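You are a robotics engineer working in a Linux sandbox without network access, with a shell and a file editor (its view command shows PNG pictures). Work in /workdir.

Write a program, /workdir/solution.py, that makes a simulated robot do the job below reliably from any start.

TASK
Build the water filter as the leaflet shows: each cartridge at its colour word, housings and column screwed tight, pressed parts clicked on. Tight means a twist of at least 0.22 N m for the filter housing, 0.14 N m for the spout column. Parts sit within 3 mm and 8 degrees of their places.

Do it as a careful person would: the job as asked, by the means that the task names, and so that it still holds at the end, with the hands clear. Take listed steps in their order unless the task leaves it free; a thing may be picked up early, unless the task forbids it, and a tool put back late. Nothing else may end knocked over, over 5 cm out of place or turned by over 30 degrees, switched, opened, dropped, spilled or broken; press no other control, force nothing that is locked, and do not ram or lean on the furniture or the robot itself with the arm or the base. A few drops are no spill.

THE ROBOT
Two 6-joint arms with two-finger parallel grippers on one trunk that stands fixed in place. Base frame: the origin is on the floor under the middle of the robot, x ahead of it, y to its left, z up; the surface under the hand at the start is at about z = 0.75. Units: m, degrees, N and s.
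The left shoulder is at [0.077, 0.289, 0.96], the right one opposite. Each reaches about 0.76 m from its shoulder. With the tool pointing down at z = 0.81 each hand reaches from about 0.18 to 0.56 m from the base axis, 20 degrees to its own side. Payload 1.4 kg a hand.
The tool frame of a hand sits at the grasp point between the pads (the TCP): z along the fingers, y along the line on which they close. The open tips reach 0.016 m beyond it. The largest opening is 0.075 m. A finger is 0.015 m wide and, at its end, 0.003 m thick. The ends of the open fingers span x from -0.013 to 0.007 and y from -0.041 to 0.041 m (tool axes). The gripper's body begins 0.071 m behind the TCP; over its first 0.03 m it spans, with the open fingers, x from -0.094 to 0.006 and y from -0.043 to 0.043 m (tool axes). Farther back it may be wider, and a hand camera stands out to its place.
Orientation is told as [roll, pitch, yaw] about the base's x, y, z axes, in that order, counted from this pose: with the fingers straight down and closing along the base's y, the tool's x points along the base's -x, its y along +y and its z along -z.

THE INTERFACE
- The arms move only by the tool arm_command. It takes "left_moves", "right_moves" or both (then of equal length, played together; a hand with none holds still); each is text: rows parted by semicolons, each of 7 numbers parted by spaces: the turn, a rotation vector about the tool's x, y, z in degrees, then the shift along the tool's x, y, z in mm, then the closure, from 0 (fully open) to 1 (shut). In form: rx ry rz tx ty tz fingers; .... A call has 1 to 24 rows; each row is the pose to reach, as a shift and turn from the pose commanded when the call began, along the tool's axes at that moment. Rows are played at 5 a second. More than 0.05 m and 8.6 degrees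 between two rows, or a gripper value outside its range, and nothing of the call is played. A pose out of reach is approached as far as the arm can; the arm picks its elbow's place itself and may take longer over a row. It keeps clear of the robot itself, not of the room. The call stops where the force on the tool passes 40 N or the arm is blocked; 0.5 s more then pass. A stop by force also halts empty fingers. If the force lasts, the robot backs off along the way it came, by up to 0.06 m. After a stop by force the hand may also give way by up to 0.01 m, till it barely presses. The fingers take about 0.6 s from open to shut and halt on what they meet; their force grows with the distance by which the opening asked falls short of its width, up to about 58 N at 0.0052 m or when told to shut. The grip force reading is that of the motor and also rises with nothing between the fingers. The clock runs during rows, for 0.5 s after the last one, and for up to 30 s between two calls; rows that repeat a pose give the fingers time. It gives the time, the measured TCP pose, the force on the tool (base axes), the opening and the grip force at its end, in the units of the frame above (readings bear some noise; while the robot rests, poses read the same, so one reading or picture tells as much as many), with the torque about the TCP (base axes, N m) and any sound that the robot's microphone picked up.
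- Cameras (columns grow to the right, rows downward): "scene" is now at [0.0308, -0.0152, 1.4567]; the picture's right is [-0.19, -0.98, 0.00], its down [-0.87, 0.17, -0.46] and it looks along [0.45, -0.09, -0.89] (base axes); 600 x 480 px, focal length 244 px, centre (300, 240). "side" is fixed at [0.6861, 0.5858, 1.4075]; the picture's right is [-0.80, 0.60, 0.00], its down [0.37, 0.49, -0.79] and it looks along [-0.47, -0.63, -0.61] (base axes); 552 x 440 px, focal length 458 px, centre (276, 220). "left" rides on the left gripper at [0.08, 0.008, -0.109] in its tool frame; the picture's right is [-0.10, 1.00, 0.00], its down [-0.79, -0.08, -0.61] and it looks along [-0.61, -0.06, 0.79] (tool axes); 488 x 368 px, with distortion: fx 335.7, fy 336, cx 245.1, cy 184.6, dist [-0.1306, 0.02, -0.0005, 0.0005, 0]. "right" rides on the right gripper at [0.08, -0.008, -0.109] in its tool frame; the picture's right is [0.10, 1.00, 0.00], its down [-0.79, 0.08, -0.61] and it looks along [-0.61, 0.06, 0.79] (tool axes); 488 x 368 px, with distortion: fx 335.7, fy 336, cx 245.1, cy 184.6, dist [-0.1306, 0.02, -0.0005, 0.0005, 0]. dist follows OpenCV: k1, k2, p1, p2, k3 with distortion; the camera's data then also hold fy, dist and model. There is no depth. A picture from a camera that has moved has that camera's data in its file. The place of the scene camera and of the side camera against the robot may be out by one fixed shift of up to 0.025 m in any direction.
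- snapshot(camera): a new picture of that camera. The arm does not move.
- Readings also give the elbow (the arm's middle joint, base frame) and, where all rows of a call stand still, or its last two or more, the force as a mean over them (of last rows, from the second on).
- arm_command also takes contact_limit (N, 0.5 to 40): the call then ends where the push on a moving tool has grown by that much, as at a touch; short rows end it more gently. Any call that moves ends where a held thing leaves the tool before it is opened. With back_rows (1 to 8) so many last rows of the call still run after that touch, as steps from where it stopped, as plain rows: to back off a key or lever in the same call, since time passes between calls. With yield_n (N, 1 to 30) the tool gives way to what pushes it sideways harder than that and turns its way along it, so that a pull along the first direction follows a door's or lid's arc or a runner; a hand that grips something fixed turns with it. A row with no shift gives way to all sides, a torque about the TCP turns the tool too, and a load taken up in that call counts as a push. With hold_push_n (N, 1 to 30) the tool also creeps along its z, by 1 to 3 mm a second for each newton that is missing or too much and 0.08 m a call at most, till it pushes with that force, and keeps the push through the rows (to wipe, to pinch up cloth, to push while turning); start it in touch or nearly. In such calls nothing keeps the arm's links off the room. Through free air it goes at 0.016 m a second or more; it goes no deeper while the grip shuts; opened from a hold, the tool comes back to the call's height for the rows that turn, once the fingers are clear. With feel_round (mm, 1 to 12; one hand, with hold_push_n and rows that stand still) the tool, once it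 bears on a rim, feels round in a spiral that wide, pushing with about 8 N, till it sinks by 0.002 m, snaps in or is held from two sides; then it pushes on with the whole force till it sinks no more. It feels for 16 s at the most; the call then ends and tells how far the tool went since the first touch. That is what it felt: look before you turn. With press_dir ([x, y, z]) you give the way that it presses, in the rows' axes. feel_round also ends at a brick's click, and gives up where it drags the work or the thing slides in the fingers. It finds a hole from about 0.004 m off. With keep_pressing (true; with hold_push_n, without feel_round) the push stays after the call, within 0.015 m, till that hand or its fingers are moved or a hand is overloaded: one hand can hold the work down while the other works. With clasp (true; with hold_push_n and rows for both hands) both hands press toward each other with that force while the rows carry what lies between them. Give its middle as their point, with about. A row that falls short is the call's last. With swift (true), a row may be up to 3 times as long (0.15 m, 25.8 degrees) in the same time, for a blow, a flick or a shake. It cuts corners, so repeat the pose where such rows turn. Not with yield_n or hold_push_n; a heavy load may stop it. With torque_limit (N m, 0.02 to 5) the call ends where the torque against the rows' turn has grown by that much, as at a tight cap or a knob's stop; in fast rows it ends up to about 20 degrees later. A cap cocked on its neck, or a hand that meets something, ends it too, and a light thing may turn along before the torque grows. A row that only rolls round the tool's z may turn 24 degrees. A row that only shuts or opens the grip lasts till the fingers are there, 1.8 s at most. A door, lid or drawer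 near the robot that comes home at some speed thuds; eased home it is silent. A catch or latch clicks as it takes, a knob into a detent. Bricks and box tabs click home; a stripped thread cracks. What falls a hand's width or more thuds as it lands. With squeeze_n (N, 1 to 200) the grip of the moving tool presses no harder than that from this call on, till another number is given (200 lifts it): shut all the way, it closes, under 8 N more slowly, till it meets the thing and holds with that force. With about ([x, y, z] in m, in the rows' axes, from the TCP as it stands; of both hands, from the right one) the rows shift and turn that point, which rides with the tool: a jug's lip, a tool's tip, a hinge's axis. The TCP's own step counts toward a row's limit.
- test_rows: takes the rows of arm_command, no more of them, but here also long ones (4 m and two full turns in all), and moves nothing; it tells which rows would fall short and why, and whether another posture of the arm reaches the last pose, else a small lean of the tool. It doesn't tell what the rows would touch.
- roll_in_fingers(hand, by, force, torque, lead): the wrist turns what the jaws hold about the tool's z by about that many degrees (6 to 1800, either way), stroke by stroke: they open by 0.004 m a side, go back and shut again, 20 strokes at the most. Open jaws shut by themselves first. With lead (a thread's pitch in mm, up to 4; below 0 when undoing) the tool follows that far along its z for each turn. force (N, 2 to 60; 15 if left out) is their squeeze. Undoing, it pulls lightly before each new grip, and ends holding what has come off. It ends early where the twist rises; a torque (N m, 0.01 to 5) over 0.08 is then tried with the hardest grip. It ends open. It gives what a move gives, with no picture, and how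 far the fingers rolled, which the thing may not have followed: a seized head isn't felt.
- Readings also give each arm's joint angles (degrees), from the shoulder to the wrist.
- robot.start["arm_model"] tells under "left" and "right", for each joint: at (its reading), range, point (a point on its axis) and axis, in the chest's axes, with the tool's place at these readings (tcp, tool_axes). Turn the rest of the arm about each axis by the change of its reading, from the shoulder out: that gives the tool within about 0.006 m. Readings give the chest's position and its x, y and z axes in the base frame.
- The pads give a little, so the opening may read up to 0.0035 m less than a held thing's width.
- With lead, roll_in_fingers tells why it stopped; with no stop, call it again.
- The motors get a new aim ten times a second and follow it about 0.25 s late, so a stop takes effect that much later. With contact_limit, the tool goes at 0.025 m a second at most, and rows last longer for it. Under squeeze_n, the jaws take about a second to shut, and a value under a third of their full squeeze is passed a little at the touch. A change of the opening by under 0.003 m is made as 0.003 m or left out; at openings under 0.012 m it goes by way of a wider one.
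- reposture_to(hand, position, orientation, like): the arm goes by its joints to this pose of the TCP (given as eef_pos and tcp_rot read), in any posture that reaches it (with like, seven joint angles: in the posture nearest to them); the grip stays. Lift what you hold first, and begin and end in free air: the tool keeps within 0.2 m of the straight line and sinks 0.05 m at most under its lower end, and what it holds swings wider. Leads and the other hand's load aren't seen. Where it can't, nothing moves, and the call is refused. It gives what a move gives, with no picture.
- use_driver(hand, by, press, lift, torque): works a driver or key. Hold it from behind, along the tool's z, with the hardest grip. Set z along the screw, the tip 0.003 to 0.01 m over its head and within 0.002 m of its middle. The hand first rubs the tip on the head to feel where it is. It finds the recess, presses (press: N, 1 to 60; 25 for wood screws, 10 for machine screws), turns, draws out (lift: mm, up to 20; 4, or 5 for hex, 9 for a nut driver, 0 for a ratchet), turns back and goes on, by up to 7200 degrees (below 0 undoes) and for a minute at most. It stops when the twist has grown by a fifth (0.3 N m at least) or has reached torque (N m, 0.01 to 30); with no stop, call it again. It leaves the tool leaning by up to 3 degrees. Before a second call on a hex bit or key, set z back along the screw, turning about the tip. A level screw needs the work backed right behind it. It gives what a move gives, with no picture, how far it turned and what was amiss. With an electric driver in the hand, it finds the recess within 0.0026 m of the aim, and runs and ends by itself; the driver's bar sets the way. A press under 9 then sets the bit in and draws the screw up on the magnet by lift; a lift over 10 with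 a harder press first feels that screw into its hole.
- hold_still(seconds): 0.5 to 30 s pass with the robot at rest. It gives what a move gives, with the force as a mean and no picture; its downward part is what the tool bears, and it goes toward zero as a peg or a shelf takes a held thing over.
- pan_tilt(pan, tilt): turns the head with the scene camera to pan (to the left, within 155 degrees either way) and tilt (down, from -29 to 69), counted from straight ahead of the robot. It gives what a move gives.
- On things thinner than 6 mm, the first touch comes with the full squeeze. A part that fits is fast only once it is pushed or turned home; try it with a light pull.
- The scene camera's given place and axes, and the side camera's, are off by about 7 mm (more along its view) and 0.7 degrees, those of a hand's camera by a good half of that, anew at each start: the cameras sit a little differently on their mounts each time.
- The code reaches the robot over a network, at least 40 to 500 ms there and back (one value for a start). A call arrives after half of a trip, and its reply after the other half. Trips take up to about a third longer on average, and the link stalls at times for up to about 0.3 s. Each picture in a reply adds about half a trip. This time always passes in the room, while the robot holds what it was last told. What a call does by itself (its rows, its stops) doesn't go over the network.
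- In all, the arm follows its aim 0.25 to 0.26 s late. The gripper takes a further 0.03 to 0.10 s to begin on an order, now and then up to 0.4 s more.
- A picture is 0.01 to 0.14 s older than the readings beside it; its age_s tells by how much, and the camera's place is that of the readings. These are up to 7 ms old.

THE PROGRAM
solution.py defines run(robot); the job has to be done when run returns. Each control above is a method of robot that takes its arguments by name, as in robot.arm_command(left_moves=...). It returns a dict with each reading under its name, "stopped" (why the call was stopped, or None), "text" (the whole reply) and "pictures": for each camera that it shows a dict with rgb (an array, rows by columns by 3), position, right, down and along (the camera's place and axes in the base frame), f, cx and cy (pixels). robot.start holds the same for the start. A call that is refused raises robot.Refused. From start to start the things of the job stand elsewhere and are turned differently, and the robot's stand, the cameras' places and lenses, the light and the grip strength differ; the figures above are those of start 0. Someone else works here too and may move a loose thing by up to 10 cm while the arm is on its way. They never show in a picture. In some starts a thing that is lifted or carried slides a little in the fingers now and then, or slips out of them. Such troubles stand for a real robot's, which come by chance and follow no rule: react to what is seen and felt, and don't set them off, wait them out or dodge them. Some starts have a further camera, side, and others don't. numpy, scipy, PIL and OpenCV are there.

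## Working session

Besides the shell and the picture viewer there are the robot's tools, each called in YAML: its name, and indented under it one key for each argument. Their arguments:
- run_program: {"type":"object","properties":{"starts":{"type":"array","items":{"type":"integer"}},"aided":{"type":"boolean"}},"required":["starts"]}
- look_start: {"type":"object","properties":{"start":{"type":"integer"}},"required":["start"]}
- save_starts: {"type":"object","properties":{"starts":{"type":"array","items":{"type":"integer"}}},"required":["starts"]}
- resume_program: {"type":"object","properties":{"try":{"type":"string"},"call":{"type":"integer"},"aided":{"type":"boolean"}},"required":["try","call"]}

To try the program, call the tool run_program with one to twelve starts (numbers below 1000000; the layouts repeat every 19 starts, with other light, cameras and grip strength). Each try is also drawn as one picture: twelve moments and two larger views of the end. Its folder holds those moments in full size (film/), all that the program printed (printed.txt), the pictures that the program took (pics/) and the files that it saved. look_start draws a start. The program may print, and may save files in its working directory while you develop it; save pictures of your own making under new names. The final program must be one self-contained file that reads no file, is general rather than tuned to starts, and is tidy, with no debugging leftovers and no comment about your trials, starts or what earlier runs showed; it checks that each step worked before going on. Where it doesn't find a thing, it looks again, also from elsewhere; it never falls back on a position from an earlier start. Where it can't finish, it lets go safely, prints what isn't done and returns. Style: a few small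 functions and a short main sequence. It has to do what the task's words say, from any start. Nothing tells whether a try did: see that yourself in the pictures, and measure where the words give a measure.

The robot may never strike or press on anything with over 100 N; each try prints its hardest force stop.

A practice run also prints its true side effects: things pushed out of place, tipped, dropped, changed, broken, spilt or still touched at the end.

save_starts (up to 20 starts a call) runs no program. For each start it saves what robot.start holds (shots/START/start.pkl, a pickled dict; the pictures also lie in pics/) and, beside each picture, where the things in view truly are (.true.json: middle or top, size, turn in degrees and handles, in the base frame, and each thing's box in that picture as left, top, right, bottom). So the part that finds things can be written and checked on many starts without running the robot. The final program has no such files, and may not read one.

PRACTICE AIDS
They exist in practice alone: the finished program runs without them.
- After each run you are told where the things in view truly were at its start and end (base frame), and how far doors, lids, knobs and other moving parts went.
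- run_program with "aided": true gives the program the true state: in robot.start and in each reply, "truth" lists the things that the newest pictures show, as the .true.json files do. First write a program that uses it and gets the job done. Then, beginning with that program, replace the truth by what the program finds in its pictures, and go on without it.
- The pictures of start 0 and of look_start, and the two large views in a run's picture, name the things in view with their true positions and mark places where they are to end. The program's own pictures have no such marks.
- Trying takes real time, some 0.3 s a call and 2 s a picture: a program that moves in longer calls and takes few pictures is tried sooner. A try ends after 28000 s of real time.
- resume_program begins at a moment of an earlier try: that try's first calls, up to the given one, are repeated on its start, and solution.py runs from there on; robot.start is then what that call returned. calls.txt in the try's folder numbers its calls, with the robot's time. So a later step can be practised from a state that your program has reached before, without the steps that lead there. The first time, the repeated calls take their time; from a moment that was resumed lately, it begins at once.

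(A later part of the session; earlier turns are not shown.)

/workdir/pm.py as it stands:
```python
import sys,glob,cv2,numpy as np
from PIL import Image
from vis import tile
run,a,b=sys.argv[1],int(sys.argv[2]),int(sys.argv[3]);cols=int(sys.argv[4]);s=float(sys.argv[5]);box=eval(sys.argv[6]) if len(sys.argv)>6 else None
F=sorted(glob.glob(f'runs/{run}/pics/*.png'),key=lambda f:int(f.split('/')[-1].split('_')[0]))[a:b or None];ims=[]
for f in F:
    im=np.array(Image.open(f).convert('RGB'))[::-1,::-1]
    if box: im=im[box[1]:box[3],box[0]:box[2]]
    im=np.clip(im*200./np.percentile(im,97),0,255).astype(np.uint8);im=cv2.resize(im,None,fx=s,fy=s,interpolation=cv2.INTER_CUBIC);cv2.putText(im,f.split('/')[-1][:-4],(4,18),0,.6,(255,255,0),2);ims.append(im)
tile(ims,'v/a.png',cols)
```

View /workdir/v/a.png

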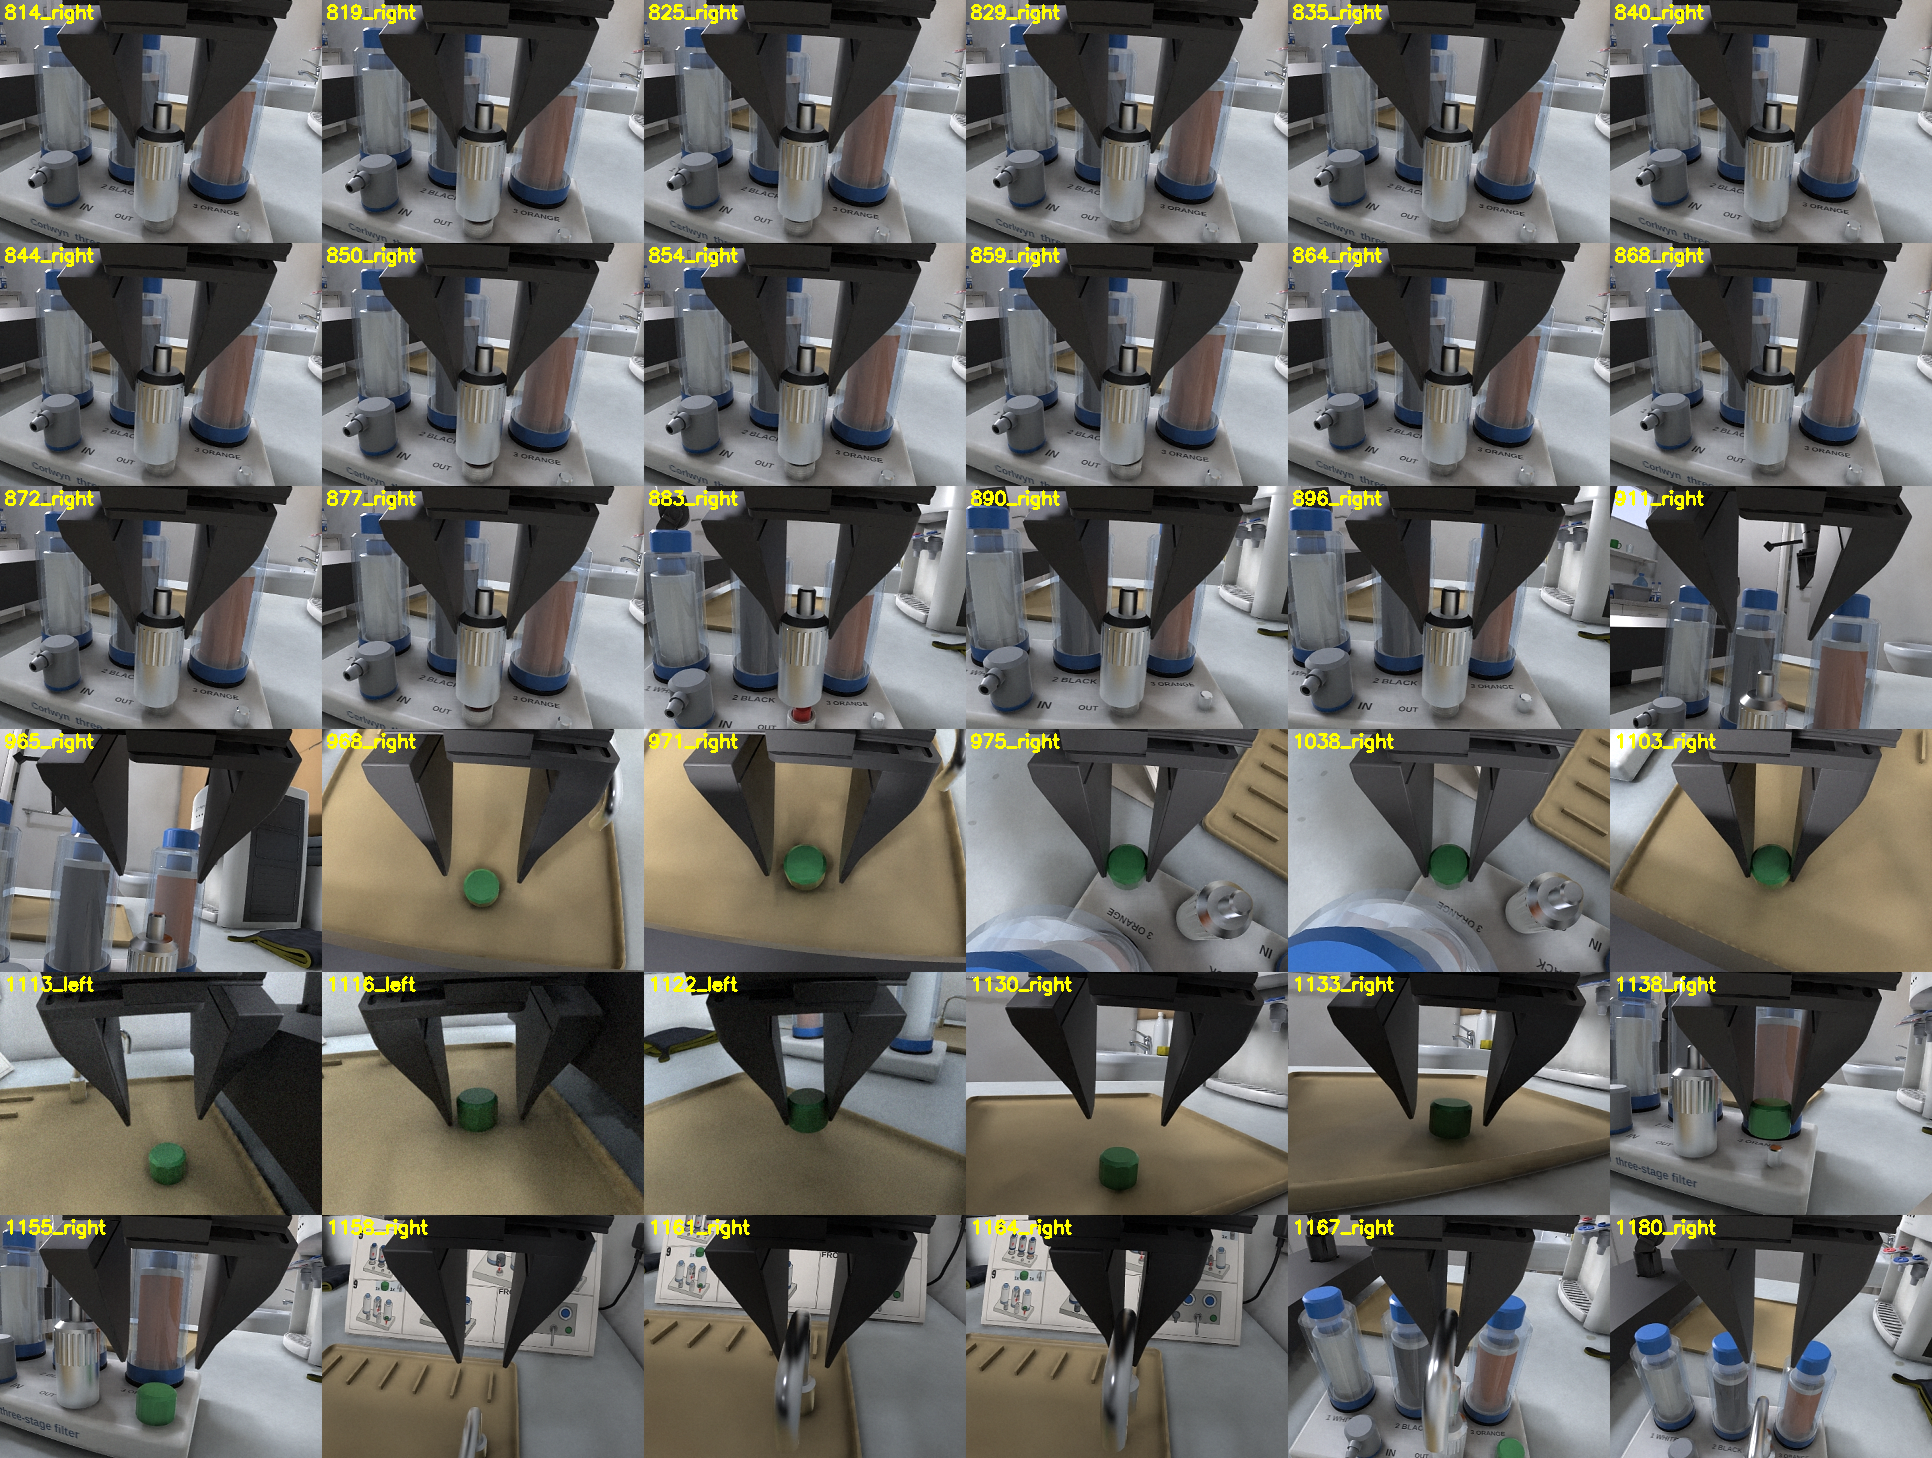

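run_program:
  starts: [336,337,338,339,340,341,342,343,344,345,346,347]
  aided: false

```text
start 336: the program ran to its end; ended at 1671 s after 804 calls; force stops 0; side effects: none; picture: runs/041_start336/film.png
truly, at the start (base frame, m): filter base middle [0.55, -0.09, 0.776], turned -90.0 degrees; housing seal middle [0.552, -0.286, 0.76], turned -36.0 degrees; sediment cartridge middle [0.5, 0.205, 0.808], turned -90.0 degrees; cartridge cap middle [0.405, 0.295, 0.761], turned -90.0 degrees; housing seal middle [0.589, -0.382, 0.763], turned -90.0 degrees; carbon cartridge middle [0.5, 0.115, 0.808], turned -90.0 degrees; cartridge cap middle [0.405, 0.205, 0.761], turned -90.0 degrees; housing seal middle [0.556, -0.471, 0.762], turned 88.0 degrees; mineral cartridge middle [0.5, 0.295, 0.808], turned -90.0 degrees; cartridge cap middle [0.405, 0.115, 0.761], turned -90.0 degrees; inlet strainer middle [0.39, -0.281, 0.764], turned -90.0 degrees; flow limiter middle [0.485, -0.282, 0.764], turned -90.0 degrees; filter housing middle [0.743, 0.346, 0.816], turned 118.0 degrees; filter housing middle [0.706, 0.204, 0.816], turned 6.0 degrees; filter housing middle [0.6, 0.115, 0.82], turned -90.0 degrees; inlet elbow middle [0.397, -0.346, 0.772], turned -90.0 degrees
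truly, at the end (base frame, m): filter base middle [0.535, -0.087, 0.776], turned -89.0 degrees; housing seal middle [0.56, -0.167, 0.782], turned -95.0 degrees; sediment cartridge middle [0.557, -0.004, 0.834], turned -119.0 degrees; cartridge cap middle [0.557, -0.003, 0.887], turned -134.0 degrees; housing seal middle [0.558, -0.087, 0.782], turned 0.0 degrees; carbon cartridge middle [0.559, -0.086, 0.834], turned -120.0 degrees; cartridge cap middle [0.559, -0.086, 0.887], turned -120.0 degrees; housing seal middle [0.556, -0.004, 0.782], turned -165.0 degrees; mineral cartridge middle [0.561, -0.168, 0.834], turned -136.0 degrees; cartridge cap middle [0.56, -0.168, 0.887], turned -121.0 degrees; filter housing middle [0.556, -0.004, 0.851], turned 85.0 degrees; filter housing middle [0.558, -0.086, 0.851], turned 19.0 degrees; filter housing middle [0.56, -0.168, 0.851], turned -100.0 degrees; inlet elbow middle [0.486, -0.047, 0.799], turned -89.0 degrees; spout column middle [0.495, -0.129, 0.817], turned -58.0 degrees; swivel spout middle [0.466, -0.129, 0.885], turned -89.0 degrees

start 337: the program ran to its end; ended at 1576 s after 717 calls; force stops 0; side effects: none; picture: runs/041_start337/film.png
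truly, at the start (base frame, m): filter base middle [0.5, -0.04, 0.776], turned -90.0 degrees; housing seal middle [0.619, -0.135, 0.752], turned 66.0 degrees; sediment cartridge middle [0.45, 0.255, 0.808], turned -90.0 degrees; cartridge cap middle [0.355, 0.345, 0.761], turned -90.0 degrees; housing seal middle [0.566, -0.281, 0.76], turned 86.0 degrees; carbon cartridge middle [0.45, 0.165, 0.808], turned -90.0 degrees; cartridge cap middle [0.355, 0.255, 0.761], turned -90.0 degrees; housing seal middle [0.534, -0.444, 0.76], turned 17.0 degrees; mineral cartridge middle [0.45, 0.345, 0.808], turned -90.0 degrees; cartridge cap middle [0.355, 0.165, 0.761], turned -90.0 degrees; inlet strainer middle [0.355, -0.235, 0.764], turned -90.0 degrees; flow limiter middle [0.45, -0.235, 0.764], turned -90.0 degrees; filter housing middle [0.544, 0.462, 0.816], turned -4.0 degrees; filter housing middle [0.55, 0.255, 0.82], turned -90.0 degrees; filter housing middle [0.55, 0.165, 0.82], turned -90.0 degrees; inlet elbow middle [0.363, -0.3, 0.772], turned -90.0 degrees
truly, at the end (base frame, m): filter base middle [0.492, -0.035, 0.776], turned -89.0 degrees; housing seal middle [0.515, -0.035, 0.782], turned 36.0 degrees; sediment cartridge middle [0.514, 0.047, 0.834], turned -122.0 degrees; cartridge cap middle [0.515, 0.047, 0.887], turned -136.0 degrees; housing seal middle [0.517, -0.118, 0.782], turned 179.0 degrees; carbon cartridge middle [0.515, -0.035, 0.834], turned -107.0 degrees; cartridge cap middle [0.515, -0.035, 0.887], turned -107.0 degrees; housing seal middle [0.514, 0.046, 0.782], turned 148.0 degrees; mineral cartridge middle [0.516, -0.117, 0.834], turned -134.0 degrees; cartridge cap middle [0.516, -0.118, 0.887], turned -134.0 degrees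; inlet strainer middle [0.451, 0.005, 0.79], turned -61.0 degrees; flow limiter middle [0.452, -0.077, 0.79], turned -74.0 degrees; filter housing middle [0.514, 0.047, 0.851], turned -48.0 degrees; filter housing middle [0.515, -0.035, 0.851], turned -116.0 degrees; filter housing middle [0.516, -0.117, 0.851], turned -84.0 degrees; inlet elbow middle [0.444, 0.005, 0.799], turned -89.0 degrees

start 338: the program ran to its end; ended at 1663 s after 707 calls; force stops 0; side effects: none; picture: runs/041_start338/film.png
truly, at the start (base frame, m): filter base middle [0.4, -0.04, 0.776], turned -90.0 degrees; housing seal middle [0.421, -0.238, 0.763], turned -88.0 degrees; sediment cartridge middle [0.349, 0.255, 0.808], turned -88.0 degrees; cartridge cap middle [0.251, 0.341, 0.761], turned -88.0 degrees; housing seal middle [0.425, -0.328, 0.763], turned -88.0 degrees; carbon cartridge middle [0.353, 0.165, 0.808], turned -88.0 degrees; cartridge cap middle [0.254, 0.251, 0.761], turned -88.0 degrees; housing seal middle [0.428, -0.418, 0.763], turned -88.0 degrees; mineral cartridge middle [0.345, 0.345, 0.808], turned -88.0 degrees; cartridge cap middle [0.258, 0.161, 0.761], turned -88.0 degrees; inlet strainer middle [0.221, -0.235, 0.764], turned -88.0 degrees; flow limiter middle [0.316, -0.231, 0.764], turned -88.0 degrees; filter housing middle [0.421, 0.355, 0.82], turned 141.0 degrees; filter housing middle [0.449, 0.259, 0.82], turned -88.0 degrees; filter housing middle [0.453, 0.169, 0.82], turned -88.0 degrees; inlet elbow middle [0.231, -0.299, 0.772], turned -88.0 degrees
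truly, at the end (base frame, m): filter base middle [0.386, -0.039, 0.776], turned -89.0 degrees; housing seal middle [0.41, -0.12, 0.782], turned -136.0 degrees; sediment cartridge middle [0.407, 0.044, 0.834], turned -117.0 degrees; cartridge cap middle [0.408, 0.043, 0.887], turned -176.0 degrees; housing seal middle [0.409, -0.039, 0.782], turned 21.0 degrees; carbon cartridge middle [0.408, -0.038, 0.834], turned -117.0 degrees; cartridge cap middle [0.408, -0.039, 0.887], turned -120.0 degrees; housing seal middle [0.407, 0.043, 0.782], turned 27.0 degrees; mineral cartridge middle [0.411, -0.121, 0.834], turned -147.0 degrees; cartridge cap middle [0.411, -0.121, 0.887], turned -135.0 degrees; inlet strainer middle [0.344, 0.001, 0.79], turned -28.0 degrees; flow limiter middle [0.345, -0.081, 0.79], turned -58.0 degrees; filter housing middle [0.407, 0.043, 0.851], turned 87.0 degrees; filter housing middle [0.409, -0.039, 0.851], turned -127.0 degrees; filter housing middle [0.41, -0.121, 0.851], turned -97.0 degrees; inlet elbow middle [0.337, 0.001, 0.799], turned -88.0 degrees

start 339: the program ran to its end; ended at 1425 s after 699 calls; force stops 0; side effects: none; picture: runs/041_start339/film.png
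truly, at the start (base frame, m): filter base middle [0.462, -0.044, 0.776], turned -88.0 degrees; housing seal middle [0.505, -0.245, 0.763], turned -90.0 degrees; sediment cartridge middle [0.393, 0.251, 0.808], turned -2.0 degrees; cartridge cap middle [0.3, 0.159, 0.761], turned -2.0 degrees; housing seal middle [0.495, -0.332, 0.763], turned 86.0 degrees; carbon cartridge middle [0.483, 0.248, 0.808], turned -2.0 degrees; cartridge cap middle [0.39, 0.156, 0.761], turned -2.0 degrees; housing seal middle [0.474, -0.431, 0.761], turned -176.0 degrees; mineral cartridge middle [0.303, 0.254, 0.808], turned -2.0 degrees; cartridge cap middle [0.48, 0.153, 0.761], turned -2.0 degrees; inlet strainer middle [0.305, -0.235, 0.764], turned -90.0 degrees; flow limiter middle [0.4, -0.235, 0.764], turned -90.0 degrees; filter housing middle [0.307, 0.354, 0.82], turned -2.0 degrees; filter housing middle [0.625, 0.292, 0.816], turned 99.0 degrees; filter housing middle [0.487, 0.348, 0.82], turned -2.0 degrees; inlet elbow middle [0.313, -0.3, 0.772], turned -90.0 degrees
truly, at the end (base frame, m): filter base middle [0.455, -0.042, 0.776], turned -85.0 degrees; housing seal middle [0.485, -0.121, 0.782], turned -148.0 degrees; sediment cartridge middle [0.472, 0.043, 0.834], turned -16.0 degrees; cartridge cap middle [0.473, 0.042, 0.887], turned 14.0 degrees; housing seal middle [0.479, -0.04, 0.782], turned -170.0 degrees; carbon cartridge middle [0.477, -0.04, 0.834], turned -51.0 degrees; cartridge cap middle [0.485, -0.121, 0.887], turned -33.0 degrees; housing seal middle [0.472, 0.042, 0.782], turned -54.0 degrees; mineral cartridge middle [0.485, -0.121, 0.834], turned -92.0 degrees; cartridge cap middle [0.477, -0.039, 0.887], turned -36.0 degrees; inlet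 strainer middle [0.412, -0.004, 0.79], turned -61.0 degrees; flow limiter middle [0.418, -0.086, 0.79], turned -46.0 degrees; filter housing middle [0.472, 0.042, 0.851], turned -68.0 degrees; filter housing middle [0.485, -0.121, 0.851], turned 60.0 degrees; filter housing middle [0.478, -0.04, 0.851], turned -47.0 degrees; inlet elbow middle [0.404, -0.005, 0.799], turned -84.0 degrees

start 340: the program ran to its end; ended at 1449 s after 694 calls; force stops 0; side effects: none; picture: runs/041_start340/film.png
truly, at the start (base frame, m): filter base middle [0.45, -0.04, 0.776], turned -90.0 degrees; housing seal middle [0.497, -0.216, 0.762], turned 16.0 degrees; sediment cartridge middle [0.4, 0.255, 0.808], turned -90.0 degrees; cartridge cap middle [0.305, 0.345, 0.761], turned -90.0 degrees; housing seal middle [0.562, -0.132, 0.752], turned 13.0 degrees; carbon cartridge middle [0.4, 0.165, 0.808], turned -90.0 degrees; cartridge cap middle [0.305, 0.255, 0.761], turned -90.0 degrees; housing seal middle [0.478, -0.381, 0.762], turned 38.0 degrees; mineral cartridge middle [0.4, 0.345, 0.808], turned -90.0 degrees; cartridge cap middle [0.305, 0.165, 0.761], turned -90.0 degrees; inlet strainer middle [0.305, -0.235, 0.764], turned -90.0 degrees; flow limiter middle [0.4, -0.235, 0.764], turned -90.0 degrees; filter housing middle [0.592, 0.348, 0.816], turned 23.0 degrees; filter housing middle [0.486, 0.316, 0.82], turned -141.0 degrees; filter housing middle [0.5, 0.165, 0.82], turned -90.0 degrees; inlet elbow middle [0.313, -0.3, 0.772], turned -90.0 degrees
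truly, at the end (base frame, m): filter base middle [0.445, -0.039, 0.776], turned -88.0 degrees; housing seal middle [0.471, -0.12, 0.782], turned -21.0 degrees; sediment cartridge middle [0.466, 0.044, 0.834], turned -120.0 degrees; cartridge cap middle [0.466, 0.043, 0.887], turned -165.0 degrees; housing seal middle [0.468, -0.038, 0.782], turned -5.0 degrees; carbon cartridge middle [0.468, -0.037, 0.834], turned -106.0 degrees; cartridge cap middle [0.467, -0.037, 0.887], turned -77.0 degrees; housing seal middle [0.466, 0.044, 0.782], turned 158.0 degrees; mineral cartridge middle [0.472, -0.12, 0.834], turned -150.0 degrees; cartridge cap middle [0.472, -0.12, 0.887], turned -135.0 degrees; inlet strainer middle [0.404, 0.001, 0.79], turned -60.0 degrees; flow limiter middle [0.405, -0.082, 0.79], turned -58.0 degrees; filter housing middle [0.466, 0.044, 0.851], turned -16.0 degrees; filter housing middle [0.468, -0.038, 0.851], turned -163.0 degrees; filter housing middle [0.471, -0.12, 0.851], turned -99.0 degrees; inlet elbow middle [0.396, 0.0, 0.799], turned -85.0 degrees

start 341: the program ran to its end; ended at 1602 s after 781 calls; force stops 0; side effects: none; picture: runs/041_start341/film.png
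truly, at the start (base frame, m): filter base middle [0.5, -0.14, 0.776], turned -90.0 degrees; housing seal middle [0.611, -0.219, 0.752], turned 175.0 degrees; sediment cartridge middle [0.426, 0.152, 0.808], turned -89.0 degrees; cartridge cap middle [0.33, 0.24, 0.761], turned -89.0 degrees; housing seal middle [0.565, -0.355, 0.764], turned -63.0 degrees; carbon cartridge middle [0.428, 0.062, 0.808], turned -89.0 degrees; cartridge cap middle [0.331, 0.15, 0.761], turned -89.0 degrees; housing seal middle [0.512, -0.529, 0.762], turned -113.0 degrees; mineral cartridge middle [0.425, 0.242, 0.808], turned -89.0 degrees; cartridge cap middle [0.333, 0.06, 0.761], turned -89.0 degrees; inlet strainer middle [0.332, -0.334, 0.764], turned -91.0 degrees; flow limiter middle [0.427, -0.335, 0.764], turned -91.0 degrees; filter housing middle [0.506, 0.244, 0.82], turned -127.0 degrees; filter housing middle [0.526, 0.153, 0.82], turned -89.0 degrees; filter housing middle [0.528, 0.063, 0.82], turned -89.0 degrees; inlet elbow middle [0.339, -0.399, 0.772], turned -91.0 degrees
truly, at the end (base frame, m): filter base middle [0.495, -0.141, 0.776], turned -91.0 degrees; housing seal middle [0.519, -0.059, 0.782], turned 147.0 degrees; sediment cartridge middle [0.519, -0.058, 0.834], turned -104.0 degrees; cartridge cap middle [0.518, -0.058, 0.887], turned -120.0 degrees; housing seal middle [0.517, -0.224, 0.782], turned 15.0 degrees; carbon cartridge middle [0.518, -0.141, 0.834], turned -119.0 degrees; cartridge cap middle [0.518, -0.142, 0.887], turned -134.0 degrees; housing seal middle [0.518, -0.14, 0.782], turned -24.0 degrees; mineral cartridge middle [0.517, -0.222, 0.834], turned -104.0 degrees; cartridge cap middle [0.516, -0.223, 0.887], turned -119.0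 degrees; filter housing middle [0.519, -0.059, 0.851], turned -136.0 degrees; filter housing middle [0.518, -0.141, 0.851], turned -98.0 degrees; filter housing middle [0.517, -0.223, 0.851], turned -98.0 degrees; inlet elbow middle [0.448, -0.099, 0.799], turned -91.0 degrees; spout column middle [0.453, -0.181, 0.817], turned -46.0 degrees; swivel spout middle [0.424, -0.18, 0.885], turned -91.0 degrees

start 342: the program ran to its end; ended at 2271 s after 941 calls; force stops 1, the hardest at 40 N; side effects: none; picture: runs/041_start342/film.png
truly, at the start (base frame, m): filter base middle [0.35, -0.09, 0.776], turned -90.0 degrees; housing seal middle [0.384, -0.273, 0.76], turned 130.0 degrees; sediment cartridge middle [0.3, 0.205, 0.808], turned -90.0 degrees; cartridge cap middle [0.205, 0.295, 0.761], turned -90.0 degrees; housing seal middle [0.411, -0.383, 0.763], turned -91.0 degrees; carbon cartridge middle [0.3, 0.115, 0.808], turned -90.0 degrees; cartridge cap middle [0.205, 0.205, 0.761], turned -90.0 degrees; housing seal middle [0.384, -0.475, 0.762], turned -113.0 degrees; mineral cartridge middle [0.3, 0.295, 0.808], turned -90.0 degrees; cartridge cap middle [0.205, 0.115, 0.761], turned -90.0 degrees; inlet strainer middle [0.213, -0.28, 0.764], turned -91.0 degrees; flow limiter middle [0.308, -0.281, 0.764], turned -91.0 degrees; filter housing middle [0.425, 0.299, 0.82], turned -16.0 degrees; filter housing middle [0.519, 0.199, 0.816], turned 158.0 degrees; filter housing middle [0.4, 0.115, 0.82], turned -90.0 degrees; inlet elbow middle [0.22, -0.345, 0.772], turned -91.0 degrees
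truly, at the end (base frame, m): filter base middle [0.345, -0.087, 0.776], turned -89.0 degrees; housing seal middle [0.37, -0.169, 0.782], turned 85.0 degrees; sediment cartridge middle [0.367, -0.005, 0.834], turned -105.0 degrees; cartridge cap middle [0.367, -0.005, 0.887], turned -105.0 degrees; housing seal middle [0.368, -0.087, 0.782], turned 9.0 degrees; carbon cartridge middle [0.368, -0.087, 0.834], turned -139.0 degrees; cartridge cap middle [0.367, -0.087, 0.887], turned 147.0 degrees; housing seal middle [0.367, -0.006, 0.782], turned 8.0 degrees; mineral cartridge middle [0.369, -0.168, 0.834], turned -120.0 degrees; cartridge cap middle [0.369, -0.168, 0.887], turned -167.0 degrees; filter housing middle [0.367, -0.005, 0.851], turned -69.0 degrees; filter housing middle [0.368, -0.087, 0.851], turned 112.0 degrees; filter housing middle [0.369, -0.169, 0.851], turned -100.0 degrees; inlet elbow middle [0.297, -0.047, 0.799], turned -90.0 degrees; spout column middle [0.305, -0.129, 0.817], turned -65.0 degrees; swivel spout middle [0.276, -0.129, 0.885], turned -89.0 degrees

start 343: the program ran to its end; ended at 2080 s after 837 calls; force stops 0; side effects: none; picture: runs/041_start343/film.png
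truly, at the start (base frame, m): filter base middle [0.55, -0.14, 0.776], turned -90.0 degrees; housing seal middle [0.59, -0.348, 0.763], turned -91.0 degrees; sediment cartridge middle [0.49, 0.153, 0.808], turned -88.0 degrees; cartridge cap middle [0.392, 0.239, 0.761], turned -88.0 degrees; housing seal middle [0.664, -0.197, 0.752], turned 16.0 degrees; carbon cartridge middle [0.493, 0.063, 0.808], turned -88.0 degrees; cartridge cap middle [0.395, 0.149, 0.761], turned -88.0 degrees; housing seal middle [0.586, -0.528, 0.763], turned -91.0 degrees; mineral cartridge middle [0.486, 0.243, 0.808], turned -88.0 degrees; cartridge cap middle [0.398, 0.059, 0.761], turned -88.0 degrees; inlet strainer middle [0.391, -0.334, 0.764], turned -91.0 degrees; flow limiter middle [0.486, -0.336, 0.764], turned -91.0 degrees; filter housing middle [0.609, 0.269, 0.82], turned -164.0 degrees; filter housing middle [0.59, 0.157, 0.82], turned -88.0 degrees; filter housing middle [0.593, 0.067, 0.82], turned -88.0 degrees; inlet elbow middle [0.397, -0.399, 0.772], turned -91.0 degrees
truly, at the end (base frame, m): filter base middle [0.549, -0.14, 0.776], turned -90.0 degrees; housing seal middle [0.571, -0.223, 0.782], turned -20.0 degrees; sediment cartridge middle [0.49, 0.153, 0.808], turned -88.0 degrees; cartridge cap middle [0.392, 0.239, 0.761], turned -88.0 degrees; housing seal middle [0.664, -0.197, 0.752], turned 16.0 degrees; carbon cartridge middle [0.493, 0.063, 0.808], turned -88.0 degrees; cartridge cap middle [0.395, 0.149, 0.761], turned -88.0 degrees; housing seal middle [0.573, -0.141, 0.782], turned 4.0 degrees; mineral cartridge middle [0.486, 0.243, 0.808], turned -88.0 degrees; cartridge cap middle [0.398, 0.059, 0.761], turned -88.0 degrees; inlet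 strainer middle [0.391, -0.334, 0.764], turned -91.0 degrees; flow limiter middle [0.486, -0.336, 0.764], turned -91.0 degrees; filter housing middle [0.609, 0.269, 0.82], turned -164.0 degrees; filter housing middle [0.59, 0.157, 0.82], turned -88.0 degrees; filter housing middle [0.593, 0.067, 0.82], turned -88.0 degrees; inlet elbow middle [0.397, -0.399, 0.772], turned -91.0 degrees
Stopped: no seal was found. Not mounted: seal, orange cartridge, black cartridge, white cartridge, cap, cap, cap, housing, housing, housing, strainer, limiter, elbow, column, knob, spout

start 344: the program ran to its end; ended at 1439 s after 698 calls; force stops 0; side effects: none; picture: runs/041_start344/film.png
truly, at the start (base frame, m): filter base middle [0.5, -0.14, 0.776], turned -90.0 degrees; housing seal middle [0.555, -0.345, 0.763], turned -90.0 degrees; sediment cartridge middle [0.45, 0.155, 0.808], turned -90.0 degrees; cartridge cap middle [0.355, 0.245, 0.761], turned -90.0 degrees; housing seal middle [0.555, -0.435, 0.763], turned -90.0 degrees; carbon cartridge middle [0.45, 0.065, 0.808], turned -90.0 degrees; cartridge cap middle [0.355, 0.155, 0.761], turned -90.0 degrees; housing seal middle [0.545, -0.55, 0.761], turned -75.0 degrees; mineral cartridge middle [0.45, 0.245, 0.808], turned -90.0 degrees; cartridge cap middle [0.355, 0.065, 0.761], turned -90.0 degrees; inlet strainer middle [0.355, -0.335, 0.764], turned -90.0 degrees; flow limiter middle [0.45, -0.335, 0.764], turned -90.0 degrees; filter housing middle [0.527, 0.238, 0.82], turned -117.0 degrees; filter housing middle [0.658, 0.18, 0.816], turned 36.0 degrees; filter housing middle [0.55, 0.065, 0.82], turned -90.0 degrees; inlet elbow middle [0.363, -0.4, 0.772], turned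 -90.0 degrees
truly, at the end (base frame, m): filter base middle [0.497, -0.141, 0.776], turned -91.0 degrees; housing seal middle [0.519, -0.223, 0.782], turned -12.0 degrees; sediment cartridge middle [0.521, -0.059, 0.834], turned -123.0 degrees; cartridge cap middle [0.521, -0.059, 0.887], turned -125.0 degrees; housing seal middle [0.52, -0.141, 0.782], turned 3.0 degrees; carbon cartridge middle [0.521, -0.142, 0.834], turned -121.0 degrees; cartridge cap middle [0.521, -0.142, 0.887], turned -135.0 degrees; housing seal middle [0.522, -0.06, 0.782], turned 68.0 degrees; mineral cartridge middle [0.519, -0.223, 0.834], turned -135.0 degrees; cartridge cap middle [0.519, -0.222, 0.887], turned -120.0 degrees; filter housing middle [0.521, -0.059, 0.851], turned -129.0 degrees; filter housing middle [0.52, -0.141, 0.851], turned -3.0 degrees; filter housing middle [0.519, -0.223, 0.851], turned -99.0 degrees; inlet elbow middle [0.45, -0.099, 0.799], turned -91.0 degrees; spout column middle [0.455, -0.181, 0.817], turned -141.0 degrees; swivel spout middle [0.426, -0.181, 0.885], turned -91.0 degrees

start 345: the program ran to its end; ended at 1458 s after 649 calls; force stops 0; side effects: none; picture: runs/041_start345/film.png
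truly, at the start (base frame, m): filter base middle [0.45, -0.09, 0.776], turned -90.0 degrees; housing seal middle [0.505, -0.295, 0.763], turned -90.0 degrees; sediment cartridge middle [0.4, 0.254, 0.808], turned 175.0 degrees; cartridge cap middle [0.328, 0.313, 0.761], turned -94.0 degrees; housing seal middle [0.505, -0.385, 0.763], turned -90.0 degrees; carbon cartridge middle [0.41, 0.126, 0.808], turned -94.0 degrees; cartridge cap middle [0.322, 0.223, 0.761], turned -94.0 degrees; housing seal middle [0.518, -0.474, 0.763], turned -113.0 degrees; mineral cartridge middle [0.423, 0.306, 0.808], turned -94.0 degrees; cartridge cap middle [0.315, 0.133, 0.761], turned -94.0 degrees; inlet strainer middle [0.305, -0.285, 0.764], turned -90.0 degrees; flow limiter middle [0.4, -0.285, 0.764], turned -90.0 degrees; filter housing middle [0.523, 0.299, 0.82], turned -94.0 degrees; filter housing middle [0.516, 0.209, 0.82], turned -94.0 degrees; filter housing middle [0.51, 0.119, 0.82], turned -94.0 degrees; inlet elbow middle [0.313, -0.35, 0.772], turned -90.0 degrees
truly, at the end (base frame, m): filter base middle [0.449, -0.09, 0.776], turned -90.0 degrees; housing seal middle [0.471, -0.173, 0.782], turned -133.0 degrees; sediment cartridge middle [0.471, -0.009, 0.834], turned 144.0 degrees; cartridge cap middle [0.471, -0.008, 0.887], turned -140.0 degrees; housing seal middle [0.471, -0.091, 0.782], turned 11.0 degrees; carbon cartridge middle [0.472, -0.09, 0.834], turned -140.0 degrees; cartridge cap middle [0.471, -0.09, 0.887], turned -124.0 degrees; housing seal middle [0.473, -0.008, 0.782], turned -11.0 degrees; mineral cartridge middle [0.471, -0.172, 0.834], turned -64.0 degrees; cartridge cap middle [0.472, -0.173, 0.887], turned -140.0 degrees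; inlet strainer middle [0.407, -0.05, 0.79], turned -18.0 degrees; flow limiter middle [0.408, -0.131, 0.79], turned -30.0 degrees; filter housing middle [0.472, -0.009, 0.851], turned -118.0 degrees; filter housing middle [0.472, -0.091, 0.851], turned -103.0 degrees; filter housing middle [0.471, -0.173, 0.851], turned -102.0 degrees; inlet elbow middle [0.401, -0.049, 0.799], turned -91.0 degrees

start 346: the program ran to its end; ended at 1344 s after 650 calls; force stops 0; side effects: none; picture: runs/041_start346/film.png
truly, at the start (base frame, m): filter base middle [0.45, -0.04, 0.776], turned -90.0 degrees; housing seal middle [0.505, -0.245, 0.763], turned -90.0 degrees; sediment cartridge middle [0.39, 0.289, 0.808], turned -13.0 degrees; cartridge cap middle [0.305, 0.345, 0.761], turned -90.0 degrees; housing seal middle [0.505, -0.335, 0.763], turned -90.0 degrees; carbon cartridge middle [0.4, 0.165, 0.808], turned -90.0 degrees; cartridge cap middle [0.305, 0.255, 0.761], turned -90.0 degrees; housing seal middle [0.505, -0.425, 0.763], turned -90.0 degrees; mineral cartridge middle [0.4, 0.345, 0.808], turned -90.0 degrees; cartridge cap middle [0.305, 0.165, 0.761], turned -90.0 degrees; inlet strainer middle [0.305, -0.235, 0.764], turned -90.0 degrees; flow limiter middle [0.4, -0.235, 0.764], turned -90.0 degrees; filter housing middle [0.623, 0.341, 0.816], turned 94.0 degrees; filter housing middle [0.5, 0.255, 0.82], turned -90.0 degrees; filter housing middle [0.5, 0.165, 0.82], turned -90.0 degrees; inlet elbow middle [0.313, -0.3, 0.772], turned -90.0 degrees
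truly, at the end (base frame, m): filter base middle [0.445, -0.035, 0.776], turned -90.0 degrees; housing seal middle [0.469, -0.117, 0.782], turned -133.0 degrees; sediment cartridge middle [0.467, 0.047, 0.834], turned -42.0 degrees; cartridge cap middle [0.466, 0.047, 0.887], turned -151.0 degrees; housing seal middle [0.468, -0.036, 0.782], turned 21.0 degrees; carbon cartridge middle [0.467, -0.035, 0.834], turned -121.0 degrees; cartridge cap middle [0.467, -0.036, 0.887], turned -90.0 degrees; housing seal middle [0.468, 0.047, 0.782], turned 28.0 degrees; mineral cartridge middle [0.469, -0.117, 0.834], turned -75.0 degrees; cartridge cap middle [0.469, -0.117, 0.887], turned -135.0 degrees; inlet strainer middle [0.404, 0.005, 0.79], turned -61.0 degrees; flow limiter middle [0.404, -0.077, 0.79], turned -75.0 degrees; filter housing middle [0.467, 0.047, 0.851], turned 71.0 degrees; filter housing middle [0.468, -0.035, 0.851], turned -129.0 degrees; filter housing middle [0.469, -0.117, 0.851], turned -99.0 degrees; inlet elbow middle [0.397, 0.005, 0.799], turned -89.0 degrees

start 347: the program ran to its end; ended at 3178 s after 1255 calls; force stops 0; side effects: none; picture: runs/041_start347/film.png
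truly, at the start (base frame, m): filter base middle [0.387, -0.032, 0.776], turned 3.0 degrees; housing seal middle [0.378, -0.204, 0.76], turned 30.0 degrees; sediment cartridge middle [0.3, 0.303, 0.808], turned -93.0 degrees; cartridge cap middle [0.21, 0.398, 0.761], turned -93.0 degrees; housing seal middle [0.405, -0.285, 0.763], turned -90.0 degrees; carbon cartridge middle [0.296, 0.213, 0.808], turned -93.0 degrees; cartridge cap middle [0.205, 0.308, 0.761], turned -93.0 degrees; housing seal middle [0.405, -0.375, 0.763], turned -90.0 degrees; mineral cartridge middle [0.305, 0.393, 0.808], turned -93.0 degrees; cartridge cap middle [0.201, 0.218, 0.761], turned -93.0 degrees; inlet strainer middle [0.205, -0.185, 0.764], turned -90.0 degrees; flow limiter middle [0.3, -0.185, 0.764], turned -90.0 degrees; filter housing middle [0.428, 0.479, 0.816], turned -66.0 degrees; filter housing middle [0.4, 0.298, 0.82], turned -93.0 degrees; filter housing middle [0.395, 0.208, 0.82], turned -93.0 degrees; inlet elbow middle [0.213, -0.25, 0.772], turned -90.0 degrees
truly, at the end (base frame, m): filter base middle [0.381, -0.024, 0.776], turned 2.0 degrees; housing seal middle [0.299, -0.004, 0.782], turned 120.0 degrees; sediment cartridge middle [0.298, -0.005, 0.834], turned -138.0 degrees; cartridge cap middle [0.461, 0.002, 0.887], turned 133.0 degrees; housing seal middle [0.38, -0.001, 0.782], turned -116.0 degrees; carbon cartridge middle [0.38, -0.001, 0.834], turned -123.0 degrees; cartridge cap middle [0.379, 0.0, 0.887], turned 102.0 degrees; housing seal middle [0.463, 0.001, 0.782], turned 8.0 degrees; mineral cartridge middle [0.462, 0.001, 0.834], turned -137.0 degrees; cartridge cap middle [0.298, -0.004, 0.887], turned 162.0 degrees; inlet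 strainer middle [0.341, -0.066, 0.79], turned -166.0 degrees; flow limiter middle [0.423, -0.065, 0.79], turned -172.0 degrees; filter housing middle [0.38, -0.001, 0.851], turned -102.0 degrees; filter housing middle [0.462, 0.001, 0.851], turned 112.0 degrees; filter housing middle [0.298, -0.004, 0.851], turned -139.0 degrees; inlet elbow middle [0.341, -0.074, 0.799], turned 2.0 degrees
```

```bash
cd /workdir; for d in runs/041_start*; do echo "$d: $(cat $d/printed.txt | tr '\n' ' ' | cut -c1-200)"; done; cat off.py; ls runs/041_start343/pics/*.png | sed 's/.*\///;s/.png//' | sort -n | tr '\n' ' '; python3 pm.py 041_start343 40 100 10 .4
```

```text
runs/041_start336: 
runs/041_start337: 
runs/041_start338: 
runs/041_start339: 
runs/041_start340: 
runs/041_start341: 
runs/041_start342: 
runs/041_start343: Stopped: no seal was found. Not mounted: seal, orange cartridge, black cartridge, white cartridge, cap, cap, cap, housing, housing, housing, strainer, limiter, elbow, column, knob, spout 
runs/041_start344: 
runs/041_start345: 
runs/041_start346: 
runs/041_start347: 
import glob,pickle,time,sys,os,json
for f in sorted(glob.glob('/workdir/src/[a-z]_*.py')): exec(compile(open(f).read(),f,'exec'))
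exec(open('/workdir/src/dev.py').read().replace("open('dev.txt','w')","sys.stdout").replace("open('rgb.bin','wb')","None"))
from vis import show,tile
np.set_printoptions(precision=3,suppress=True,linewidth=200)
class H_: load=None
def rundir(run): return sorted(glob.glob(f'/workdir/runs/{run}*'))[-1] if not os.path.isdir(f'/workdir/runs/{run}') else f'/workdir/runs/{run}'
def load(run):
    L=pickle.load(open(rundir(run)+'/log.pkl','rb'))
    if os.path.exists(rundir(run)+'/rgb.bin'):
        m=np.memmap(rundir(run)+'/rgb.bin',np.uint8,'r')
        for l in L:
            if l[0]=='snap': a,sh=l[3]['pic']['at'];l[3]['pic']['rgb']=np.asarray(m[a:a+np.prod(sh)]).reshape(sh)
    return L
def mkview(l,x=None):
    d=l[3];rig=Rig();rig.x=(d.get('x2',d['x']) if x is None else x).copy();rig.P=d['P'].copy();h=H_();h.side=l[2];h.q=d['q'];h.mount=d['mount'];h.width=d['width']
    v=View(d['pic'],rig.camera(h));v.rig=rig;v.hand=h;v.tool=rig.tool(h.side,h.q);v.raw=d['pic']['rgb'];v.truth=d['truth'];v.n=l[1];v.side=l[2];v.fits=d.get('fits',[]);v.things=d.get('things',[]);v.rec={'fits':[]}
    v.gripper=v.project(gripper_pieces(h.width),v.tool);v.mask();v.q=h.q;v.tag=d.get('tag')
    return v
def views(run,ns=None): return [mkview(l) for l in load(run) if l[0]=='snap' and (ns is None or l[1] in ns)]
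def benchof(v):
    b=Bench.__new__(Bench);b.rig=v.rig;b.things=[];b.vacant=[];b.phantoms=[];b.backdrop=[]
    for k,T,m in v.things: t=Thing(k,T);t.mounted=m;b.things.append(t)
    return b
def label(im,t):
    im=np.ascontiguousarray(im);cv2.putText(im,str(t),(4,18),0,.6,(255,255,0),2);return im
def overlay(v):
    out=[]
    for kind,T0,T,q,pose in v.fits:
        p=v.pose;v.pose=pose;out.append((v.project(PARTS[kind].shape.outline(carry(inv(T),pose[:3,3]))[0],T),(255,0,255) if q>.2 else (255,255,0)));v.pose=p
    return out
def mosaic(V,cols=4,s=1,out='v/a.png',pts=overlay,box=None):
    tile([label(show(v.raw,None,s,box=box,gain=200/np.percentile(v.raw,97),pts=pts(v))[::-1,::-1],f'#{v.n}') for v in V],out,cols)
if __name__=='__main__':
    ns=set()
    for a in sys.argv[2].split(','): a=a.split('-');ns|=set(range(int(a[0]),int(a[-1])+1))
    V=views(sys.argv[1],ns);mosaic(V,int(sys.argv[3]) if len(sys.argv)>3 else min(4,len(V)),float(sys.argv[4]) if len(sys.argv)>4 else 1);print([v.n for v in V])
000_left 000_right 000_scene 000_side 002_right 005_right 007_right 010_right 012_right 015_right 017_right 020_right 024_right 026_right 029_right 032_right 034_right 037_right 041_right 044_right 046_right 049_right 053_left 055_left 058_left 060_left 063_left 066_left 068_left 071_left 073_left 077_left 079_left 081_left 084_left 086_left 089_left 093_left 095_left 097_left 100_left 104_right 111_right 113_right 119_right 127_right 130_right 143_right 145_right 147_right 149_right 152_right 155_right 157_right 170_right 172_right 174_right 177_right 179_right 181_right 184_right 186_right 188_right 190_right 194_right 201_right 207_right 215_right 217_right 219_right 221_right 223_right 225_right 228_right 231_right 233_right 235_right 237_right 239_right 241_right 245_right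 247_right 249_right 251_right 254_left 256_left 260_left 262_left 264_left 266_left 268_left 270_left 273_left 276_left 278_left 280_left 284_right 286_right 289_right 291_right 293_right 295_right 297_right 301_right 303_right 305_right 307_right 311_left 313_left 316_left 318_left 321_left 323_left 325_left 327_left 330_left 332_left 334_left 336_left 339_left 341_left 343_left 345_left 347_left 349_left 351_left 353_left 355_left 359_right 362_right 364_right 366_right 368_right 370_right 372_right 375_right 377_right 380_right 382_right 385_left 387_left 390_left 392_left 394_left 396_left 398_left 400_left 404_left 406_left 408_left 410_left 414_right 416_right 419_right 421_right 423_right 425_right 427_right 430_right 432_right 434_right 436_right 441_left 443_left 446_left 448_left 450_left 452_left 454_left 456_left 459_left 461_left 463_left 465_left 472_left 474_left 476_left 478_left 480_left 483_right 486_right 488_right 490_right 493_right 495_right 497_right 500_right 502_right 504_right 506_right 509_left 511_left 514_left 516_left 518_left 520_left 522_left 525_left 528_left 530_left 532_left 534_left 537_right 539_right 543_right 545_right 547_right 549_right 551_right 554_right 556_right 558_right 560_right 564_left 566_left 569_left 571_left 573_left 575_left 577_left 580_left 583_left 585_left 587_left 589_left 596_right 598_right 601_right 603_right 605_right 607_right 610_right 612_right 614_right 616_right 618_right 620_right 623_right 625_right 627_right 629_right 633_left 635_left 638_left 640_left 642_left 644_left 646_left 648_left 651_left 653_left 655_left 657_left 661_right 663_right 666_right 668_right 670_right 672_right 674_right 677_right 679_right 681_right 683_right 687_left 689_left 692_left 694_left 696_left 698_left 700_left 703_left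 706_left 708_left 710_left 712_left 715_right 717_right 719_right 721_right 723_right 725_right 739_right 741_right 743_right 745_right 747_right 750_right 752_right 754_right 756_right 758_right 760_right 762_right 764_right 777_right 779_right 781_right 783_right 785_right 788_right 791_right 793_right 795_right 797_right 799_right 801_right 804_right 806_right 808_right 810_right 814_left 816_left 819_left 821_left 823_left 825_left 827_left 829_left 832_left 834_left 836_left 838_left 841_right 843_right 846_right 848_right 851_right 853_right 855_right 858_right 860_right 862_right 864_right 868_left 870_left 873_left 875_left 877_left 879_left 881_left 883_left 886_left 888_left 890_left 892_left 
```

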